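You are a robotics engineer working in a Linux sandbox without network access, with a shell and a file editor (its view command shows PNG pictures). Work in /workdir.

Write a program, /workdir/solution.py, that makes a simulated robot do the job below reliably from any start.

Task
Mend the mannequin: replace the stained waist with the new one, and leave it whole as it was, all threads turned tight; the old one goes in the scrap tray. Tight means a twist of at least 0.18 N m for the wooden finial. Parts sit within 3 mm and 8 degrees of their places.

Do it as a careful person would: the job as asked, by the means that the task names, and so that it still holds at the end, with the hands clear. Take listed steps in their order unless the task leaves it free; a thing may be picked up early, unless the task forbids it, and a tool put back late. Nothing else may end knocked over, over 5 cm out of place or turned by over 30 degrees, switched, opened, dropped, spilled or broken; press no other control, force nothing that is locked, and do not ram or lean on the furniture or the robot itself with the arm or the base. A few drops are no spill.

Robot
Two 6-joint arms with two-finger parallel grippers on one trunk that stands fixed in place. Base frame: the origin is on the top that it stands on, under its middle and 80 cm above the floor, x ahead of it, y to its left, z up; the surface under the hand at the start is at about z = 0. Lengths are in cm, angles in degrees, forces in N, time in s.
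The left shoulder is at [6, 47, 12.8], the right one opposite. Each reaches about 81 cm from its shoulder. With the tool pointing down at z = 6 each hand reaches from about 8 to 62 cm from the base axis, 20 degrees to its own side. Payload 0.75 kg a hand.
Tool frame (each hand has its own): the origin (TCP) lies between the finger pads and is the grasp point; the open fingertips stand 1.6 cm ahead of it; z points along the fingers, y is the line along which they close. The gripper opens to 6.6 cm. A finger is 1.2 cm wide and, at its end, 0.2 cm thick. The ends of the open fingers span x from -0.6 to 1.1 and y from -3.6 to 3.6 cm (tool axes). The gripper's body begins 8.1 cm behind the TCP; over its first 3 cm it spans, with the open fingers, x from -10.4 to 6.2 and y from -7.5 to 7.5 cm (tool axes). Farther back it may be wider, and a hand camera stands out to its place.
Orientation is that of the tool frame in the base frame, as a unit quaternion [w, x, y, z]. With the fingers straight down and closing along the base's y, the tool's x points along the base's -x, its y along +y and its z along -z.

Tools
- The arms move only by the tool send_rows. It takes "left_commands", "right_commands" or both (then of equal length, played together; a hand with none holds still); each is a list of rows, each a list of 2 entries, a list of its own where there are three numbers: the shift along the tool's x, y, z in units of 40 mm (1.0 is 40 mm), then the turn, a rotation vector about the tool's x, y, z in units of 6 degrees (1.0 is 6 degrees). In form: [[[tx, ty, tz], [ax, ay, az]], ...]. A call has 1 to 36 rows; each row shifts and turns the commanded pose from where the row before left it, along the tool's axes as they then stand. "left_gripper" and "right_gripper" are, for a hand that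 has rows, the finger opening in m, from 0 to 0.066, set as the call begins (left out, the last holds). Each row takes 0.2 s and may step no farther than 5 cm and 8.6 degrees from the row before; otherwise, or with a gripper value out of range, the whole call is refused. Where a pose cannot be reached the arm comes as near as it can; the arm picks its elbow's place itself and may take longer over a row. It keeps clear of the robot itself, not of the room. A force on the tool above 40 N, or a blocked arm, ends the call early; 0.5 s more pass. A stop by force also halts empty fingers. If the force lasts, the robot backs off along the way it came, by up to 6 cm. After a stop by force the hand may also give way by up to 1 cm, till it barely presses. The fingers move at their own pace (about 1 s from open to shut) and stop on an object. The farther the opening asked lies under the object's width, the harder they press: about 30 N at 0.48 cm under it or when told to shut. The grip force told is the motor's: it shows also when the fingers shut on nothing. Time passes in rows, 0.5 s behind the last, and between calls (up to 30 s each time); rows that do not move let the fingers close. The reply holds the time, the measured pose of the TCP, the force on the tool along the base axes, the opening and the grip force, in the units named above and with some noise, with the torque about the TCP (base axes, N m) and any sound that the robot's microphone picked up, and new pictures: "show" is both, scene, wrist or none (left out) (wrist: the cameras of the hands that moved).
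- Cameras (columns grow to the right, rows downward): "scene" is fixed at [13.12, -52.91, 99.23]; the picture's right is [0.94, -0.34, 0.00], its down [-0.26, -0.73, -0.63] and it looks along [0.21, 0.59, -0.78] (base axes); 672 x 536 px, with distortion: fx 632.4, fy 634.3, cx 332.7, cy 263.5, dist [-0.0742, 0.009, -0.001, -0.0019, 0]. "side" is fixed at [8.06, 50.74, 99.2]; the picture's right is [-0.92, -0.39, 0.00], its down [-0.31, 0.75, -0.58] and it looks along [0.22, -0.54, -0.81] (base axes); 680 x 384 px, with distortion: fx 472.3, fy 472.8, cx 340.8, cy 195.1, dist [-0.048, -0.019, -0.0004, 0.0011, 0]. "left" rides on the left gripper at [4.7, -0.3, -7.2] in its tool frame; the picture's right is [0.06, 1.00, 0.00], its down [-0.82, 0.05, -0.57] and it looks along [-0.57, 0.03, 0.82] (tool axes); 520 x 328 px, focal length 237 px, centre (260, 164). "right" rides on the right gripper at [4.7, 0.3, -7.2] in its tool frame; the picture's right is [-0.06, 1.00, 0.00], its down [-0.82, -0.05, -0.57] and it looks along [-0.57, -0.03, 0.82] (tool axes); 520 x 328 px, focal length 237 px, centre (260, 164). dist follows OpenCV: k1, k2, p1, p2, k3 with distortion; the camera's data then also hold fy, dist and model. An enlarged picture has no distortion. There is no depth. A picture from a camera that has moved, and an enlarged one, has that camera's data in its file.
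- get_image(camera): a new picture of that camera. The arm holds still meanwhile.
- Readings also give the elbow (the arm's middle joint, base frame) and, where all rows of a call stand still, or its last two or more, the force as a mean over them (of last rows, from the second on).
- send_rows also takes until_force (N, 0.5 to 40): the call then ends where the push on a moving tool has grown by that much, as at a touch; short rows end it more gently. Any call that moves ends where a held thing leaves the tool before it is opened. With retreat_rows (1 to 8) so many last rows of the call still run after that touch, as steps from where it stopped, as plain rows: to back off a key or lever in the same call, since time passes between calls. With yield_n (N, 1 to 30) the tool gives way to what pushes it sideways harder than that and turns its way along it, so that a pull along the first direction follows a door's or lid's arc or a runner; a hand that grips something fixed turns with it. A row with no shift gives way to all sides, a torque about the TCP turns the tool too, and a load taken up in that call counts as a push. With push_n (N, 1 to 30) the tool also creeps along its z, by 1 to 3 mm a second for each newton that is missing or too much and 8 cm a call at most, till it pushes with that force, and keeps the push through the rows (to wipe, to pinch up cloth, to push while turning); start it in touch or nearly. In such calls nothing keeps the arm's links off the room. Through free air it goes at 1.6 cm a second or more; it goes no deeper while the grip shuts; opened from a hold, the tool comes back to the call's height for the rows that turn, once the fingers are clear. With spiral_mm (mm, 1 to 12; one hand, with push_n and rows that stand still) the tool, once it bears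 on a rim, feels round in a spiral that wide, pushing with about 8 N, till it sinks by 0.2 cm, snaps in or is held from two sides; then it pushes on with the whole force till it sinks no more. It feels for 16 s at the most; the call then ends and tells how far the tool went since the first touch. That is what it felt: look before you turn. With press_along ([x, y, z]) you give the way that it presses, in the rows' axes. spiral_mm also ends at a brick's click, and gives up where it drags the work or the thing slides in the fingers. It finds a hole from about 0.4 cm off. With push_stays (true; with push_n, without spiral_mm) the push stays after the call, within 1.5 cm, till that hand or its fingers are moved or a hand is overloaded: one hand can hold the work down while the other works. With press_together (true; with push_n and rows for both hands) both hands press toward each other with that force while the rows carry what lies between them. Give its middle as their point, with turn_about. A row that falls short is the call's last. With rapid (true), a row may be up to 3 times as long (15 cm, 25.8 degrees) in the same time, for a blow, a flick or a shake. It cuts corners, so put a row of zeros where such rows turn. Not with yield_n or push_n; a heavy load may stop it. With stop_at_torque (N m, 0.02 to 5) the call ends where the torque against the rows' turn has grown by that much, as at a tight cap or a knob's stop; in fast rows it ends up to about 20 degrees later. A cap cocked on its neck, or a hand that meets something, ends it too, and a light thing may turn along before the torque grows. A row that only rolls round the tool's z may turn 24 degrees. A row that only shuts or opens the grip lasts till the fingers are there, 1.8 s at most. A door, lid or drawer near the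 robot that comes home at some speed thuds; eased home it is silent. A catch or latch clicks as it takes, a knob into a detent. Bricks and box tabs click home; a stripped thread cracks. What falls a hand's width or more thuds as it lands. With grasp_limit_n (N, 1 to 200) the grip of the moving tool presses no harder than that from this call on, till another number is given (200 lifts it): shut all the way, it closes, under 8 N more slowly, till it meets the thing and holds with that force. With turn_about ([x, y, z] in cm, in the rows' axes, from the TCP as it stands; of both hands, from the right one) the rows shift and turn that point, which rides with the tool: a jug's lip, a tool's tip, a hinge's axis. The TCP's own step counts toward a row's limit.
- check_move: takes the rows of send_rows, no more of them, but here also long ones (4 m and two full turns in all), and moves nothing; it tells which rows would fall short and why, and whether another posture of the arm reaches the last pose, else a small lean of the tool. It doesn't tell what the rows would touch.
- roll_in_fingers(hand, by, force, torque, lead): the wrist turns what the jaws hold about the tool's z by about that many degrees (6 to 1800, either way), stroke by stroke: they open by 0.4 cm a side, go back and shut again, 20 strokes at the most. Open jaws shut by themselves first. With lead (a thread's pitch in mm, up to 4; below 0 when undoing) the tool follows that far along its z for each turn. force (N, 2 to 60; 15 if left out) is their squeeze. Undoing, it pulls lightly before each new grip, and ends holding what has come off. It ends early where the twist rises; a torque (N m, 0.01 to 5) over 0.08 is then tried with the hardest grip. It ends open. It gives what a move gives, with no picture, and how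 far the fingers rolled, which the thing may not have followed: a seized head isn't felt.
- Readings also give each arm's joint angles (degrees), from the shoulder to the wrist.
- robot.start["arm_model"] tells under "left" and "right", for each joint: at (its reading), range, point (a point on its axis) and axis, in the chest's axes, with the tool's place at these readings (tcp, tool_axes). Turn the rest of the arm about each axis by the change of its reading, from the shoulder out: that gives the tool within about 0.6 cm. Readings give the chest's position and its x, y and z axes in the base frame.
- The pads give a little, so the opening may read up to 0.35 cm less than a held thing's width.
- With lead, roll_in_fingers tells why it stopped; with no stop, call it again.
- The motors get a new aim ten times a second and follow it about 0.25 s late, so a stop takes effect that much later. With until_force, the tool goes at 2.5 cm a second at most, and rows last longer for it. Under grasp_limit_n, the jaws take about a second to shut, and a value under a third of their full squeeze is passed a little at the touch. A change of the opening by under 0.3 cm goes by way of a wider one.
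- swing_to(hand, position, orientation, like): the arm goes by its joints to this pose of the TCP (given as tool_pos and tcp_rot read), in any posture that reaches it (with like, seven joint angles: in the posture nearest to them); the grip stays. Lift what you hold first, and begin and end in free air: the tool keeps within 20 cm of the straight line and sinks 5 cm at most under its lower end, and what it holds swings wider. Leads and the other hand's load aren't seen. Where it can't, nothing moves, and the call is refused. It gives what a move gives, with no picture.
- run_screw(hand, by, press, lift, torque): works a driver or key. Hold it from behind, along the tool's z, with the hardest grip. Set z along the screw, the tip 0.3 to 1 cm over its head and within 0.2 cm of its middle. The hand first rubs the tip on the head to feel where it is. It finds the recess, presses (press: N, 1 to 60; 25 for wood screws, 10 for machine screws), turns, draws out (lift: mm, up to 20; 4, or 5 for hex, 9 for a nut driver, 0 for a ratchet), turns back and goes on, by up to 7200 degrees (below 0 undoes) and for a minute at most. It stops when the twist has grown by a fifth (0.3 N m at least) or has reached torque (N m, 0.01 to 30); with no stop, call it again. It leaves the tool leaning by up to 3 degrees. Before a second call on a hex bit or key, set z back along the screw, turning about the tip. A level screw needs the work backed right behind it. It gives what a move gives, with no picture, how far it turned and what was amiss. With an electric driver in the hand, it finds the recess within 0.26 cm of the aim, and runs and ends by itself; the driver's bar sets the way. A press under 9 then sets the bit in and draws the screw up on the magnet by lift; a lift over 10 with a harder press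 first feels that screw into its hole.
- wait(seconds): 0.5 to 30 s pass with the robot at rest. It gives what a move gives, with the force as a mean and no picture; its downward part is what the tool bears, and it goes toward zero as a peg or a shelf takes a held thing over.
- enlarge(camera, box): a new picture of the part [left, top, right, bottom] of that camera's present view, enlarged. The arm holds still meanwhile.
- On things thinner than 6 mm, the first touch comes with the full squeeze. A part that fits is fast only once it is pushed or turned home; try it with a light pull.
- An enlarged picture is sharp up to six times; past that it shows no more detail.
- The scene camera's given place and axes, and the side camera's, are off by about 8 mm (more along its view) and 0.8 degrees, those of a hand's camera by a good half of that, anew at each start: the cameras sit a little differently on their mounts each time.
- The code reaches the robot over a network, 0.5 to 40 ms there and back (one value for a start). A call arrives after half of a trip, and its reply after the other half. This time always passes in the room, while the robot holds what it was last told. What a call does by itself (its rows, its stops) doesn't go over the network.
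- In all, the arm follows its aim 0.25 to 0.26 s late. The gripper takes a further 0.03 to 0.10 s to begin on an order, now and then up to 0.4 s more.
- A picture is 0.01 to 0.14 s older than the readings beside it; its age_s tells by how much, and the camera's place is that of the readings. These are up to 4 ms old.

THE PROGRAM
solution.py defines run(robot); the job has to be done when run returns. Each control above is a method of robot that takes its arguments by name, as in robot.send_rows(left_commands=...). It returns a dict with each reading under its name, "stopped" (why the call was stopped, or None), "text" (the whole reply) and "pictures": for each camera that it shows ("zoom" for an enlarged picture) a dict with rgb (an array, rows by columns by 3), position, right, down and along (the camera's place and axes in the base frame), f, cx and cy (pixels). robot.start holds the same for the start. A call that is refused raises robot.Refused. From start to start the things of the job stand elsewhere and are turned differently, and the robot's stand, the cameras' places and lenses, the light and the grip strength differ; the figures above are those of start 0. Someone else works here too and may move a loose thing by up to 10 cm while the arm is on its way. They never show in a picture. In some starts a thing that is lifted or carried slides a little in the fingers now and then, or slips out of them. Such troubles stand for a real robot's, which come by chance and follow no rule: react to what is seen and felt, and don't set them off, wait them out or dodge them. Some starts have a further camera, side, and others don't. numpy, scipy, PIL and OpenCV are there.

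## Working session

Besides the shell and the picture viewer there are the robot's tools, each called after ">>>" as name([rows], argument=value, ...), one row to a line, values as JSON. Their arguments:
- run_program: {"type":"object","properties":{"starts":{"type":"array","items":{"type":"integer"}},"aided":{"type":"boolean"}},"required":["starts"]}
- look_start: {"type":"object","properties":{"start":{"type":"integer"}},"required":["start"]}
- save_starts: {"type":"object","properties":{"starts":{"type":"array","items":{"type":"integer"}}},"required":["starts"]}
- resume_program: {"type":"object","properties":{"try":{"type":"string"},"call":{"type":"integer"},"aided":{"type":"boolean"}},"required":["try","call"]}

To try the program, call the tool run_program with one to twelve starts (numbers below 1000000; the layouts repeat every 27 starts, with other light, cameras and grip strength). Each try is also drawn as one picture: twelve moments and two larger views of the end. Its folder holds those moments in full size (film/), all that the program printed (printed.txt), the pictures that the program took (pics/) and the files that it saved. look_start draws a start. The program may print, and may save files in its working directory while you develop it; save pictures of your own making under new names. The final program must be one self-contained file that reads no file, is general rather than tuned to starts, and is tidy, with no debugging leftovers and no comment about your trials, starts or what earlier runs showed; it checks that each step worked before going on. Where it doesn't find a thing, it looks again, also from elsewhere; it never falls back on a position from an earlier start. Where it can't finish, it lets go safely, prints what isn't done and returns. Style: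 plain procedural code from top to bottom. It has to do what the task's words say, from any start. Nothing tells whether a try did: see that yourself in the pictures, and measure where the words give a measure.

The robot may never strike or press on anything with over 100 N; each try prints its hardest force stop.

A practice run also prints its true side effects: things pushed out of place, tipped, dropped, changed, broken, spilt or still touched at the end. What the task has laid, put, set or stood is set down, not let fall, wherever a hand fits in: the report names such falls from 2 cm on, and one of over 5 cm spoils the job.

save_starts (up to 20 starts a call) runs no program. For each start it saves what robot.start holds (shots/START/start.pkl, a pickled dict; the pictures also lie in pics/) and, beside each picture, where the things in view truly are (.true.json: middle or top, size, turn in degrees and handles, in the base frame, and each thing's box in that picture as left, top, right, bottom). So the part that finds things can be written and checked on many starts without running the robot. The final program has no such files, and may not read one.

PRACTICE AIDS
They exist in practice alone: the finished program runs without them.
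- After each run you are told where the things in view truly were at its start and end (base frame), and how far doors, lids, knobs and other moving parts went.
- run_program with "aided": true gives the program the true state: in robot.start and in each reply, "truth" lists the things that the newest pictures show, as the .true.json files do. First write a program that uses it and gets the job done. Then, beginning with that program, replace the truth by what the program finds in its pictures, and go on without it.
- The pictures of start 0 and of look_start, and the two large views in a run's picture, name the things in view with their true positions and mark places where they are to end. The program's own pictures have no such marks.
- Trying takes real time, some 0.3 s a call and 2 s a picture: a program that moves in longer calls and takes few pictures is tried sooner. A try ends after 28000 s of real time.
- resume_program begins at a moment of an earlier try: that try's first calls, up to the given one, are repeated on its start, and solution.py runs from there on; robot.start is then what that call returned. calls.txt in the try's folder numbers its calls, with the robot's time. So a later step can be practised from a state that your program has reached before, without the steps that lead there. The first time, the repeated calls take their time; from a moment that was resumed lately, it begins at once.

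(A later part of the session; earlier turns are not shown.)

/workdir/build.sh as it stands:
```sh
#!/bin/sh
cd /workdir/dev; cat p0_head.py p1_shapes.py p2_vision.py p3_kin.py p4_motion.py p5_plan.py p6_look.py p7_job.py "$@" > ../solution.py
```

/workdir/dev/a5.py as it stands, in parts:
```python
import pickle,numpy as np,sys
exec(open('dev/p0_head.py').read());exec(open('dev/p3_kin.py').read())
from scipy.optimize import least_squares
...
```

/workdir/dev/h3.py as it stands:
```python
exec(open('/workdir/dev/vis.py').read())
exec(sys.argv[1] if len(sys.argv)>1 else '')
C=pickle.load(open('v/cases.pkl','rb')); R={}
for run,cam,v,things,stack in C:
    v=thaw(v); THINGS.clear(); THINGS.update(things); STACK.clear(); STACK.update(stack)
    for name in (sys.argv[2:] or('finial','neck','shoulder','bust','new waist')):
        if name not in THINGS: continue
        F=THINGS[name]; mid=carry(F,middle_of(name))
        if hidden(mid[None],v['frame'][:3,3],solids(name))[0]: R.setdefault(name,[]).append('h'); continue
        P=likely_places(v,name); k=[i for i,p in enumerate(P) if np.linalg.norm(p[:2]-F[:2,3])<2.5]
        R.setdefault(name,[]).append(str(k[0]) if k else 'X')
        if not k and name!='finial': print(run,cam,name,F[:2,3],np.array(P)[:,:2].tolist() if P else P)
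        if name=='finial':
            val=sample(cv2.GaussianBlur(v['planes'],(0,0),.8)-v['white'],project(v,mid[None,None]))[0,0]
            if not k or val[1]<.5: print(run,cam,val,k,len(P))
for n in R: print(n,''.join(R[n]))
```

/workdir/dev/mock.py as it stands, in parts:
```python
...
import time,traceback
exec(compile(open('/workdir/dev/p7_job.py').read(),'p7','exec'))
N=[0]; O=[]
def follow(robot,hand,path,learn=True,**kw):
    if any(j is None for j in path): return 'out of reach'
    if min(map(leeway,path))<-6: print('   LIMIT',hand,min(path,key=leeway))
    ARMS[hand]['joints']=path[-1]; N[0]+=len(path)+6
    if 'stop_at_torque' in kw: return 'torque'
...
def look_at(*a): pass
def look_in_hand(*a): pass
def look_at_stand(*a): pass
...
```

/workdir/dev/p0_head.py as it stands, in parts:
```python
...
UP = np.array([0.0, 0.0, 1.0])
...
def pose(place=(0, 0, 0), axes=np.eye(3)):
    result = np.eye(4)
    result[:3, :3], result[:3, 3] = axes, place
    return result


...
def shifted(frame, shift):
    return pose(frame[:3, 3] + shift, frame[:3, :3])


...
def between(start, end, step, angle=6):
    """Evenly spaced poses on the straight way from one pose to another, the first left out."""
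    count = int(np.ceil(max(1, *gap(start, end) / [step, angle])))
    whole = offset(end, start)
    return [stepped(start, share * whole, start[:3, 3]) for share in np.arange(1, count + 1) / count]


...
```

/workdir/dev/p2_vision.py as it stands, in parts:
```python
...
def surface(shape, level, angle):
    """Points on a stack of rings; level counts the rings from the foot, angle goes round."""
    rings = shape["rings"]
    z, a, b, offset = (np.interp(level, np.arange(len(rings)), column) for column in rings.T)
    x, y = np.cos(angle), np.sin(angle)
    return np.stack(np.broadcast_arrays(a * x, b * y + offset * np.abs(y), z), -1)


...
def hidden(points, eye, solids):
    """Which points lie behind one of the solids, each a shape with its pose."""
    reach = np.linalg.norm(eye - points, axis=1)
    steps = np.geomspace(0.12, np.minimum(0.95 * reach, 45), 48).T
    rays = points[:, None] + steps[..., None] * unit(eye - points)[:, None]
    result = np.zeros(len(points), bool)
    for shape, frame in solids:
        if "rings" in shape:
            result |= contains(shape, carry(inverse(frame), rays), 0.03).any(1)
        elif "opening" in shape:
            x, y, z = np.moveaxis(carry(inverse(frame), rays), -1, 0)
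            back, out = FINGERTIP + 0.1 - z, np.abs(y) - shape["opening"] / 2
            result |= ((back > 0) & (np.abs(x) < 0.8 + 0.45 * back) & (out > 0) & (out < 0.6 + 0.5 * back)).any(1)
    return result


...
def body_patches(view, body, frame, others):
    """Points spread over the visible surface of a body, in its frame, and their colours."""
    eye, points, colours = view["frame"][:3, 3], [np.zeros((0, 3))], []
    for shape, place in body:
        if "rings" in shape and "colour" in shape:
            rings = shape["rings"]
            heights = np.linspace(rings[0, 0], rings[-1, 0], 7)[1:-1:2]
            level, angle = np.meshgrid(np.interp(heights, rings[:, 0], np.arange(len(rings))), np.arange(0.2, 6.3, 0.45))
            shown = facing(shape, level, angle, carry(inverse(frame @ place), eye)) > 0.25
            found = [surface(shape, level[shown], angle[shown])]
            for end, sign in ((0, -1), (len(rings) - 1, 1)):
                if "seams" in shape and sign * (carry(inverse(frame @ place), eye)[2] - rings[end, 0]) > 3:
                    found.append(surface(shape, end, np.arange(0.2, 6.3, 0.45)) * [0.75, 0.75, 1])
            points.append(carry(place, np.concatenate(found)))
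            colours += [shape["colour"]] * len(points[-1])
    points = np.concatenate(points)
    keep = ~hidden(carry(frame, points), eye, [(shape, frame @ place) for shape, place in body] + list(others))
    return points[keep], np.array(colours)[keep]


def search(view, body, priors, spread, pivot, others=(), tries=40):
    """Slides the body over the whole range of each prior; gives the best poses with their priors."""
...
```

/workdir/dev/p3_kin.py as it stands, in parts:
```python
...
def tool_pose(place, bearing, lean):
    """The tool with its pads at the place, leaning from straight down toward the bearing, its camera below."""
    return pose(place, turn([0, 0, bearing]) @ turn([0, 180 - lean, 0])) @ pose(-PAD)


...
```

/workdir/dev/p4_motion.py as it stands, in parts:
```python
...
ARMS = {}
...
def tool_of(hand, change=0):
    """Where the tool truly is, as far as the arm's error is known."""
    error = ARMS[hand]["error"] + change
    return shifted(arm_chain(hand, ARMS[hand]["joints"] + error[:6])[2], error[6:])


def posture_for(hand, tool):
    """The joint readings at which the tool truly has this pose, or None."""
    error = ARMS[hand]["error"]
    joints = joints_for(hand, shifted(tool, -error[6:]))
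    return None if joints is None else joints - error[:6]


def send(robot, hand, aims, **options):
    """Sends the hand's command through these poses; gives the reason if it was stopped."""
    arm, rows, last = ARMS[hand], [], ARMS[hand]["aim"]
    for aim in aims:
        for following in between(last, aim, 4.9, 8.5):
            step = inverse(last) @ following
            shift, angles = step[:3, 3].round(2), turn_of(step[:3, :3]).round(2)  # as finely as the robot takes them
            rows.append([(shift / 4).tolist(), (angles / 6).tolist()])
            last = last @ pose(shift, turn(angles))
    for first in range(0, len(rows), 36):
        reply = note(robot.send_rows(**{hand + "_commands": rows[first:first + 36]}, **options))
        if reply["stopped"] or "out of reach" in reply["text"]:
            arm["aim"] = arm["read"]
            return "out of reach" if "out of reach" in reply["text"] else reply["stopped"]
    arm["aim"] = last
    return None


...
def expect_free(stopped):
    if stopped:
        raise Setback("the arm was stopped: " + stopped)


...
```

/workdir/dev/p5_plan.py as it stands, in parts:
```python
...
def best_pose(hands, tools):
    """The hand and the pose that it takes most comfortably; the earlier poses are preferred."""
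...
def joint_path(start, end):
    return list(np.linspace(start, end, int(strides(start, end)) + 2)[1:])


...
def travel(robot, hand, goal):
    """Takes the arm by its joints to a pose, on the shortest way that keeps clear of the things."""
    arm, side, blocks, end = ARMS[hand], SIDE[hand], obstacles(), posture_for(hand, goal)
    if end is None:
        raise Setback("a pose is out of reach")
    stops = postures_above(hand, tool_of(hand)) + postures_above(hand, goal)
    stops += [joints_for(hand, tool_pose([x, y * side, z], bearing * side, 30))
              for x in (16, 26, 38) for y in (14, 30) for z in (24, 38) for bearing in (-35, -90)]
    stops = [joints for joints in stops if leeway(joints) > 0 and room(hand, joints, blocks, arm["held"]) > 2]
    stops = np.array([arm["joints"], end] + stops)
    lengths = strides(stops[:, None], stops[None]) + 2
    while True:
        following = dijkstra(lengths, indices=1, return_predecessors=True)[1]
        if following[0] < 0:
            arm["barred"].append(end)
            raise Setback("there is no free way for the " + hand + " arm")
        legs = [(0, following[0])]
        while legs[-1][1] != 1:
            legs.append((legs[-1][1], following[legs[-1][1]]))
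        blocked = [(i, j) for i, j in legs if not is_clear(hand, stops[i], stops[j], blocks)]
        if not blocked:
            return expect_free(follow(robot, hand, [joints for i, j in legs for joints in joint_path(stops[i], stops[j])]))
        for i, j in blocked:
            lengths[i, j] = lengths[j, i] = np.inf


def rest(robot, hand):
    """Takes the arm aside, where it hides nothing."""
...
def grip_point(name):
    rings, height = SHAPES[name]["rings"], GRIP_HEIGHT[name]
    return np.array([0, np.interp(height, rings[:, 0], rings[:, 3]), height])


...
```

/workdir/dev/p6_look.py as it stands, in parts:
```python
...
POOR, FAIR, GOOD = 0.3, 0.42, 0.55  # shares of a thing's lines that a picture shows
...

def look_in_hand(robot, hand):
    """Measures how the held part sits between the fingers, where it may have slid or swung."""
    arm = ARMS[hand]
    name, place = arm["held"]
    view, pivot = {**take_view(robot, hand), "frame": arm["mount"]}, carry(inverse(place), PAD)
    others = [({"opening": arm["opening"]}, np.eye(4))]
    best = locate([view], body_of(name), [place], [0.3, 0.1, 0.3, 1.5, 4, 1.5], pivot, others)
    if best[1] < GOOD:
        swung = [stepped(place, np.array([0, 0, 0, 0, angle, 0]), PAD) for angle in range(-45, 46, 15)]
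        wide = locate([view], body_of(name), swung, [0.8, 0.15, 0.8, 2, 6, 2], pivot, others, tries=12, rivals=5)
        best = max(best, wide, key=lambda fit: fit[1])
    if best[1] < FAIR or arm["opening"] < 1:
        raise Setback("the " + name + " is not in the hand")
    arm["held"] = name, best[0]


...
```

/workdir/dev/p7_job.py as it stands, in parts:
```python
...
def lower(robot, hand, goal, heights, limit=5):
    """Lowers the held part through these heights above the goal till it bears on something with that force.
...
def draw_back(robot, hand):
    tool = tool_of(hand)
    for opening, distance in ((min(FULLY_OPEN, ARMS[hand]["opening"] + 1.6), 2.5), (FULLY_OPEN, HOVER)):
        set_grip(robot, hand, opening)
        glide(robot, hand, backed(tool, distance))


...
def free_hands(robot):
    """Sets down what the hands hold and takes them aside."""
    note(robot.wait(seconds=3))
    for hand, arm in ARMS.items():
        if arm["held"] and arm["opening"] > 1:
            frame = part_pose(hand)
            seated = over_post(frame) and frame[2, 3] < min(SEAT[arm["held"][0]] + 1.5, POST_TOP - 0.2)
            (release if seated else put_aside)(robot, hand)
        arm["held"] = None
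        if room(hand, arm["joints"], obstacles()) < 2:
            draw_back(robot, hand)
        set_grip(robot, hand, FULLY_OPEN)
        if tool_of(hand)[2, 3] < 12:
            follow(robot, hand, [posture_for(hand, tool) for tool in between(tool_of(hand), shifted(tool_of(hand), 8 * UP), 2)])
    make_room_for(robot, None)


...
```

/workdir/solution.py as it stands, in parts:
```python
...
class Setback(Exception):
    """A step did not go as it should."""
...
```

```bash
cd /workdir && python3 - <<'E'
def edit(p,*pairs):
    s=open(p).read()
    for a,b in pairs:
        assert s.count(a)==1,(p,a,s.count(a)); s=s.replace(a,b)
    open(p,'w').write(s)
edit('dev/p4_motion.py',('''        if reply["stopped"] or "out of reach" in reply["text"]:
            arm["aim"] = arm["read"]
            return "out of reach" if "out of reach" in reply["text"] else reply["stopped"]
''','''        stopped = "out of reach" if "out of reach" in reply["text"] else reply["stopped"]
        if stopped:
            arm["aim"] = arm["read"]
            if "left the tool" in stopped:
                arm["held"] = None
                raise Setback("a part slipped out of the fingers")
            return stopped
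'''))
edit('dev/p6_look.py',('''    """Measures how the held part sits between the fingers, where it may have slid or swung."""
    arm = ARMS[hand]
    name, place = arm["held"]
''','''    """Measures how the held part sits between the fingers, where it may have slid or swung; tells whether it shows."""
    arm = ARMS[hand]
    name, place = arm["held"]
    if arm["opening"] < 1:
        raise Setback("the " + name + " is not in the hand")
'''),('''    if best[1] < FAIR or arm["opening"] < 1:
        raise Setback("the " + name + " is not in the hand")
    arm["held"] = name, best[0]
''','''    if best[1] >= FAIR:
        arm["held"] = name, best[0]
    return best[1] >= FAIR
'''))
edit('dev/p7_job.py',('''    look_in_hand(robot, hand)
    height, _ = lower(robot, hand, goal, np.r_[6, np.arange(4.6, 1, -0.7), np.arange(0.7, -1.8, -0.4)])
    if height > 1.2:
''','''    measured = look_in_hand(robot, hand)
    height, _ = lower(robot, hand, goal, np.r_[6, np.arange(4.6, 1, -0.7), np.arange(0.7, -1.8, -0.4)])
    if measured and height > 1.2:
'''),('''        look_in_hand(robot, hand)
        if name == "finial":
''','''        if not look_in_hand(robot, hand):
            raise Setback("the " + name + " sits askew in the fingers")
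        if name == "finial":
'''))
E
awk 'length>120{print FILENAME":"FNR": "length": "$0}' dev/p[0-7]_*.py; ./build.sh; python3 - <<'E'
import ast,re,collections
src=open('/workdir/solution.py').read(); t=ast.parse(src)
names=[n.name for n in t.body if isinstance(n,(ast.FunctionDef,ast.ClassDef))]+[x.id for n in t.body if isinstance(n,ast.Assign) for tg in n.targets for x in ast.walk(tg) if isinstance(x,ast.Name)]
used=collections.Counter(n.id for n in ast.walk(t) if isinstance(n,ast.Name) and isinstance(n.ctx,ast.Load))
print('unused',[n for n in names if not used[n]])
for f in t.body:
    if isinstance(f,ast.FunctionDef):
        st={n.id for n in ast.walk(f) if isinstance(n,ast.Name) and isinstance(n.ctx,ast.Store)}|{a.arg for a in f.args.args}
        ld={n.id for n in ast.walk(f) if isinstance(n,ast.Name) and isinstance(n.ctx,ast.Load)}
        if st-ld-{'_'}: print(f.name,'unused',st-ld-{'_'})
        if st&set(names): print(f.name,'shadows',st&set(names))
E
```

```text
dev/p2_vision.py:294: 121:             level, angle = np.meshgrid(np.interp(heights, rings[:, 0], np.arange(len(rings))), np.arange(0.2, 6.3, 0.45))
dev/p2_vision.py:321: 124:         image = cv2.resize(cv2.dilate(image, np.ones((cell, cell))) if widen else image, size, interpolation=cv2.INTER_AREA)
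dev/p2_vision.py:348: 126:             cells = np.clip(np.round((pixels + 0.5) * ratio - 0.5).astype(int) + reach + 1, 0, np.array(size) + 2 * reach + 1)
dev/p2_vision.py:349: 121:             score = -0.006 * (np.sum(((shifts + step[:3]) / spread[:3]) ** 2, -1) + np.sum((step[3:] / spread[3:]) ** 2))
dev/p5_plan.py:65: 121:     balls = [np.c_[carry(tool, HAND_BALLS[:, :3]), HAND_BALLS[:, 3]], np.c_[np.linspace(wrist, elbow, 7), np.full(7, 4)]]
dev/p5_plan.py:100: 121:     choices = [(min(15, ease(hand, [tool], blocks, ARMS[hand]["held"])), hand, tool) for tool in tools for hand in hands]
dev/p5_plan.py:157: 123:             return expect_free(follow(robot, hand, [joints for i, j in legs for joints in joint_path(stops[i], stops[j])]))
dev/p5_plan.py:188: 121:     return [(hand, liking * (0.3 if name == "neck" and bearing % 180 else 1), tool_pose(grip_point(name), bearing, lean))
dev/p5_plan.py:263: 122:             firsts, seconds = ([way for rating, way in rated if rating > share * rated[0][0]] for rated in (takes, gives))
dev/p7_job.py:115: 127:         travel(robot, hand, best_pose([hand], [shifted(above, aside * across - back * along - UP) for back, aside in ways])[1])
dev/p7_job.py:349: 128:             follow(robot, hand, [posture_for(hand, tool) for tool in between(tool_of(hand), shifted(tool_of(hand), 8 * UP), 2)])
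dev/p7_job.py:398: 122:             print(f"Stopped, as {trouble}. Not done:", ", ".join(f"{verb} the {what}" for _, what, verb in steps[index:]))
unused ['run']
fingers shadows {'corners'}
surface shadows {'offset'}
contains shadows {'offset'}
hidden shadows {'solids'}
body_lines shadows {'solids'}
line_evidence shadows {'gap'}
locate shadows {'corners'}
joints_for shadows {'offset', 'lift', 'rest'}
postures_above shadows {'raised'}
enlarged shadows {'corners'}
```

```bash
cd /workdir && cp -r dev v/dev_backup_0210 && python3 - <<'E'
import re
def edit(p,*pairs):
    s=open(p).read()
    for a,b in pairs:
        assert s.count(a)==1,(p,a,s.count(a)); s=s.replace(a,b)
    open(p,'w').write(s)
def rename(p,func,old,new):
    s=open(p).read(); m=re.search(r'^def %s\(.*?(?=^\n\n|\Z)'%func,s,re.S|re.M); body=m[0]
    lines=[l if l.strip().startswith('"""') else re.sub(r'(?<![\w"])%s\b(?!")'%old,new,l) for l in body.split('\n')]
    s=s.replace(body,'\n'.join(lines)); open(p,'w').write(s)
rename('dev/p1_shapes.py','fingers','corners','tips')
rename('dev/p2_vision.py','surface','offset','bulge')
rename('dev/p2_vision.py','contains','offset','bulge')
rename('dev/p2_vision.py','hidden','solids','screens')
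rename('dev/p2_vision.py','body_lines','solids','own')
rename('dev/p2_vision.py','line_evidence','gap','flank')
rename('dev/p2_vision.py','locate','corners','probes')
rename('dev/p3_kin.py','joints_for','offset','crank')
rename('dev/p3_kin.py','joints_for','lift','slope')
rename('dev/p3_kin.py','joints_for','rest','wrist')
rename('dev/p5_plan.py','postures_above','raised','higher')
rename('dev/p6_look.py','enlarged','corners','box')
edit('dev/p2_vision.py',
('''    """Which points lie behind one of the solids, each a shape with its pose."""''','''    """Which points lie behind one of the screens, each a shape with its pose."""'''),
('''    eye, points, colours = view["frame"][:3, 3], [np.zeros((0, 3))], []
''','''    eye, points, colours = view["frame"][:3, 3], [np.zeros((0, 3))], []
    angles = np.arange(0.2, 6.3, 0.45)
'''),
('np.arange(len(rings))), np.arange(0.2, 6.3, 0.45))','np.arange(len(rings))), angles)'),
('surface(shape, end, np.arange(0.2, 6.3, 0.45))','surface(shape, end, angles)'),
('''        image = cv2.resize(cv2.dilate(image, np.ones((cell, cell))) if widen else image, size, interpolation=cv2.INTER_AREA)
''','''        image = cv2.dilate(image, np.ones((cell, cell))) if widen else image
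        image = cv2.resize(image, size, interpolation=cv2.INTER_AREA)
'''),
('''            cells = np.clip(np.round((pixels + 0.5) * ratio - 0.5).astype(int) + reach + 1, 0, np.array(size) + 2 * reach + 1)
            score = -0.006 * (np.sum(((shifts + step[:3]) / spread[:3]) ** 2, -1) + np.sum((step[3:] / spread[3:]) ** 2))
''','''            cells = np.round((pixels + 0.5) * ratio - 0.5).astype(int) + reach + 1
            cells = np.clip(cells, 0, np.array(size) + 2 * reach + 1)
            score = np.sum(((shifts + step[:3]) / spread[:3]) ** 2, -1) + np.sum((step[3:] / spread[3:]) ** 2)
            score *= -0.006
'''))
edit('dev/p5_plan.py',
('''HAND_BALLS[:, 3]], np.c_[np.linspace''','''HAND_BALLS[:, 3]],
             np.c_[np.linspace'''),
('''ARMS[hand]["held"])), hand, tool) for tool in tools for hand in hands]''','''ARMS[hand]["held"])), hand, tool)
               for tool in tools for hand in hands]'''),
('''            return expect_free(follow(robot, hand, [joints for i, j in legs for joints in joint_path(stops[i], stops[j])]))
        for i, j in blocked:
            lengths[i, j] = lengths[j, i] = np.inf
''','''            break
        for i, j in blocked:
            lengths[i, j] = lengths[j, i] = np.inf
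    expect_free(follow(robot, hand, [joints for i, j in legs for joints in joint_path(stops[i], stops[j])]))
'''),
('''bearing % 180 else 1), tool_pose(grip_point(name), bearing, lean))
''','''bearing % 180 else 1),
             tool_pose(grip_point(name), bearing, lean))
'''),
('''if rating > share * rated[0][0]] for rated in (takes, gives))''','''if rating > share * rated[0][0]]
                               for rated in (takes, gives))'''))
edit('dev/p7_job.py',
('''        travel(robot, hand, best_pose([hand], [shifted(above, aside * across - back * along - UP) for back, aside in ways])[1])
''','''        tools = [shifted(above, aside * across - back * along - UP) for back, aside in ways]
        travel(robot, hand, best_pose([hand], tools)[1])
'''),
('''        if tool_of(hand)[2, 3] < 12:
            follow(robot, hand, [posture_for(hand, tool) for tool in between(tool_of(hand), shifted(tool_of(hand), 8 * UP), 2)])
''','''        tool = tool_of(hand)
        if tool[2, 3] < 12:
            follow(robot, hand, [posture_for(hand, higher) for higher in between(tool, shifted(tool, 8 * UP), 2)])
'''),
('''            print(f"Stopped, as {trouble}. Not done:", ", ".join(f"{verb} the {what}" for _, what, verb in steps[index:]))
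''','''            undone = ", ".join(f"{verb} the {what}" for _, what, verb in steps[index:])
            print(f"Stopped, as {trouble}. Not done: {undone}.")
'''))
E
diff -r v/dev_backup_0210 dev | grep '^[<>]' | cut -c1-150 | head -120; awk 'length>120{print FILENAME":"FNR": "length": "$0}' dev/p[0-7]_*.py; python3 dev/mock.py 0 2 | cut -c1-200; python3 dev/h3.py "" finial | tail -1
```

```text
<         corners = np.array([(1.36, 1.23, -0.73), (0.92, 0.02, 1.6), (-0.06, -0.01, 1.51), (-1.3, 0.35, -1.95)])
<         corners[:, 1] = side * (corners[:, 1] + opening / 2)
<         edges += [(corners[i], corners[i + 1], UP, -UP) for i in range(3)]
>         tips = np.array([(1.36, 1.23, -0.73), (0.92, 0.02, 1.6), (-0.06, -0.01, 1.51), (-1.3, 0.35, -1.95)])
>         tips[:, 1] = side * (tips[:, 1] + opening / 2)
>         edges += [(tips[i], tips[i + 1], UP, -UP) for i in range(3)]
<     z, a, b, offset = (np.interp(level, np.arange(len(rings)), column) for column in rings.T)
>     z, a, b, bulge = (np.interp(level, np.arange(len(rings)), column) for column in rings.T)
<     return np.stack(np.broadcast_arrays(a * x, b * y + offset * np.abs(y), z), -1)
>     return np.stack(np.broadcast_arrays(a * x, b * y + bulge * np.abs(y), z), -1)
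<     z, a, b, offset = shape["rings"].T
>     z, a, b, bulge = shape["rings"].T
<     depth = np.interp(height, z, b) + np.sign(points[..., 1]) * np.interp(height, z, offset)
>     depth = np.interp(height, z, b) + np.sign(points[..., 1]) * np.interp(height, z, bulge)
< def hidden(points, eye, solids):
<     """Which points lie behind one of the solids, each a shape with its pose."""
> def hidden(points, eye, screens):
>     """Which points lie behind one of the screens, each a shape with its pose."""
<     for shape, frame in solids:
>     for shape, frame in screens:
<     solids = [(shape, frame @ place) for shape, place in body]
<     spacing = spacing or max(0.1, 5 / pixels_per_cm(view, solids[-1][1][:3, 3]))
>     own = [(shape, frame @ place) for shape, place in body]
>     spacing = spacing or max(0.1, 5 / pixels_per_cm(view, own[-1][1][:3, 3]))
<     keep[keep] = ~hidden(placed[keep], eye, solids + list(others))
>     keep[keep] = ~hidden(placed[keep], eye, own + list(others))
<         gap = int(round(2 * widths[kind]))
<         light = cv2.blur(profile[..., 0], (gap // 4 * 2 + 1, 1))
<         left, right = np.roll(light, gap, 1) - light, np.roll(light, -gap, 1) - light
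>         flank = int(round(2 * widths[kind]))
>         light = cv2.blur(profile[..., 0], (flank // 4 * 2 + 1, 1))
>         left, right = np.roll(light, flank, 1) - light, np.roll(light, -flank, 1) - light
>     angles = np.arange(0.2, 6.3, 0.45)
<             level, angle = np.meshgrid(np.interp(heights, rings[:, 0], np.arange(len(rings))), np.arange(0.2, 6.3, 0.45))
>             level, angle = np.meshgrid(np.interp(heights, rings[:, 0], np.arange(len(rings))), angles)
<                     found.append(surface(shape, end, np.arange(0.2, 6.3, 0.45)) * [0.75, 0.75, 1])
>                     found.append(surface(shape, end, angles) * [0.75, 0.75, 1])
<         image = cv2.resize(cv2.dilate(image, np.ones((cell, cell))) if widen else image, size, interpolation=cv2.INTER_AREA)
>         image = cv2.dilate(image, np.ones((cell, cell))) if widen else image
>         image = cv2.resize(image, size, interpolation=cv2.INTER_AREA)
<             cells = np.clip(np.round((pixels + 0.5) * ratio - 0.5).astype(int) + reach + 1, 0, np.array(size) + 2 * reach + 1)
<             score = -0.006 * (np.sum(((shifts + step[:3]) / spread[:3]) ** 2, -1) + np.sum((step[3:] / spread[3:]) ** 2))
>             cells = np.round((pixels + 0.5) * ratio - 0.5).astype(int) + reach + 1
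>             cells = np.clip(cells, 0, np.array(size) + 2 * reach + 1)
>             score = np.sum(((shifts + step[:3]) / spread[:3]) ** 2, -1) + np.sum((step[3:] / spread[3:]) ** 2)
>             score *= -0.006
<     corners = pivot + 3 * np.r_[np.eye(3), -np.eye(3)]
>     probes = pivot + 3 * np.r_[np.eye(3), -np.eye(3)]
<         if any(np.abs(carry(frame, corners) - carry(other, corners)).max() < 0.5 for other in started):
>         if any(np.abs(carry(frame, probes) - carry(other, probes)).max() < 0.5 for other in started):
<     bend, offset = np.arccos(cosine), np.arctan2(*UPPER_ARM)
<     lift = np.arctan2(out, reach[2]) - np.arctan2(FOREARM * np.sin(bend), upper + FOREARM * cosine)
<     first = [heading(reach), np.degrees(lift - offset), np.degrees(bend + offset)]
<     rest = (turn([0, 0, first[0]]) @ turn([0, first[1] + first[2], 0])).T @ tool[:3, :3]
<     return np.array(first + [heading(rest[:, 2]), np.degrees(np.arccos(np.clip(rest[2, 2], -1, 1))),
<                              heading([-rest[2, 0], rest[2, 1]])])
>     bend, crank = np.arccos(cosine), np.arctan2(*UPPER_ARM)
>     slope = np.arctan2(out, reach[2]) - np.arctan2(FOREARM * np.sin(bend), upper + FOREARM * cosine)
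>     first = [heading(reach), np.degrees(slope - crank), np.degrees(bend + crank)]
>     wrist = (turn([0, 0, first[0]]) @ turn([0, first[1] + first[2], 0])).T @ tool[:3, :3]
>     return np.array(first + [heading(wrist[:, 2]), np.degrees(np.arccos(np.clip(wrist[2, 2], -1, 1))),
>                              heading([-wrist[2, 0], wrist[2, 1]])])
<     balls = [np.c_[carry(tool, HAND_BALLS[:, :3]), HAND_BALLS[:, 3]], np.c_[np.linspace(wrist, elbow, 7), np.full(7, 4)]]
>     balls = [np.c_[carry(tool, HAND_BALLS[:, :3]), HAND_BALLS[:, 3]],
>              np.c_[np.linspace(wrist, elbow, 7), np.full(7, 4)]]
<     choices = [(min(15, ease(hand, [tool], blocks, ARMS[hand]["held"])), hand, tool) for tool in tools for hand in hands]
>     choices = [(min(15, ease(hand, [tool], blocks, ARMS[hand]["held"])), hand, tool)
>                for tool in tools for hand in hands]
<         raised = (posture_for(hand, shifted(tool, (height - tool[2, 3]) * UP + pull * inward))
>         higher = (posture_for(hand, shifted(tool, (height - tool[2, 3]) * UP + pull * inward))
<             found += [joints for joints in raised if leeway(joints) > 0][:1]
>             found += [joints for joints in higher if leeway(joints) > 0][:1]
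<             return expect_free(follow(robot, hand, [joints for i, j in legs for joints in joint_path(stops[i], stops[j])]))
>             break
>     expect_free(follow(robot, hand, [joints for i, j in legs for joints in joint_path(stops[i], stops[j])]))
<     return [(hand, liking * (0.3 if name == "neck" and bearing % 180 else 1), tool_pose(grip_point(name), bearing, lean))
>     return [(hand, liking * (0.3 if name == "neck" and bearing % 180 else 1),
>              tool_pose(grip_point(name), bearing, lean))
<             firsts, seconds = ([way for rating, way in rated if rating > share * rated[0][0]] for rated in (takes, gives))
>             firsts, seconds = ([way for rating, way in rated if rating > share * rated[0][0]]
>                                for rated in (takes, gives))
<     corners = np.clip([middle - half, middle + half], 0, view["size"])
<     picture = robot.enlarge(camera=camera, box=[int(value) for value in corners.ravel()])["pictures"]["zoom"]
>     box = np.clip([middle - half, middle + half], 0, view["size"])
>     picture = robot.enlarge(camera=camera, box=[int(value) for value in box.ravel()])["pictures"]["zoom"]
<         travel(robot, hand, best_pose([hand], [shifted(above, aside * across - back * along - UP) for back, aside in ways])[1])
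>         tools = [shifted(above, aside * across - back * along - UP) for back, aside in ways]
>         travel(robot, hand, best_pose([hand], tools)[1])
<         if tool_of(hand)[2, 3] < 12:
<             follow(robot, hand, [posture_for(hand, tool) for tool in between(tool_of(hand), shifted(tool_of(hand), 8 * UP), 2)])
>         tool = tool_of(hand)
>         if tool[2, 3] < 12:
>             follow(robot, hand, [posture_for(hand, higher) for higher in between(tool, shifted(tool, 8 * UP), 2)])
<             print(f"Stopped, as {trouble}. Not done:", ", ".join(f"{verb} the {what}" for _, what, verb in steps[index:]))
>             undone = ", ".join(f"{verb} the {what}" for _, what, verb in steps[index:])
>             print(f"Stopped, as {trouble}. Not done: {undone}.")
0 1405 2s nec:l45(23,29)@48,2 sho:l45(16,29)@18,10 bus:r58(26,18)@48,-10 fin@19,-16 sta:l58(25,24)@36,18 new:r45(30,30)@22,-26 new:r58(19,25) FAILED the new waist sits askew in the fingers ['put_on', 
1 1634 2s nec:l45(23,29)@20,12 sho:r45(16,29)@50,-22 bus:l45(28,30)@18,26 fin@19,-24 sta:r58(25,19)@46,4 sta:l45(30,30)@36,18 new:r12(24,14)@44,0 new:r58(14,25) FAILED the new waist sits askew in the 
finial 0101010010X0020X0100000000001000000000000000000000000000
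```

```bash
cd /workdir && sed -i 's/^def look_in_hand(\*a): pass/def look_in_hand(*a): return True/' dev/mock.py && python3 dev/mock.py 0 2 | cut -c1-250 && ./build.sh x.py
```

```text
0 2434 3s nec:l45(23,29)@48,2 sho:l45(16,29)@18,10 bus:r58(26,18)@48,-10 fin@19,-16 sta:l58(25,24)@36,18 new:r45(30,30)@22,-26 new:r58(19,25) bus:r32(27,26) sho:l45(29,16) nec:l45(29,23) fin:r20(27,27)
1 2745 4s nec:l45(23,29)@20,12 sho:r45(16,29)@50,-22 bus:l45(28,30)@18,26 fin@19,-24 sta:r58(25,19)@46,4 sta:l45(30,30)@36,18 new:r12(24,14)@44,0 new:r58(14,25) bus:l45(30,28) sho:r45(29,16) nec:l45(29,23) fin:r20(27,27)
```

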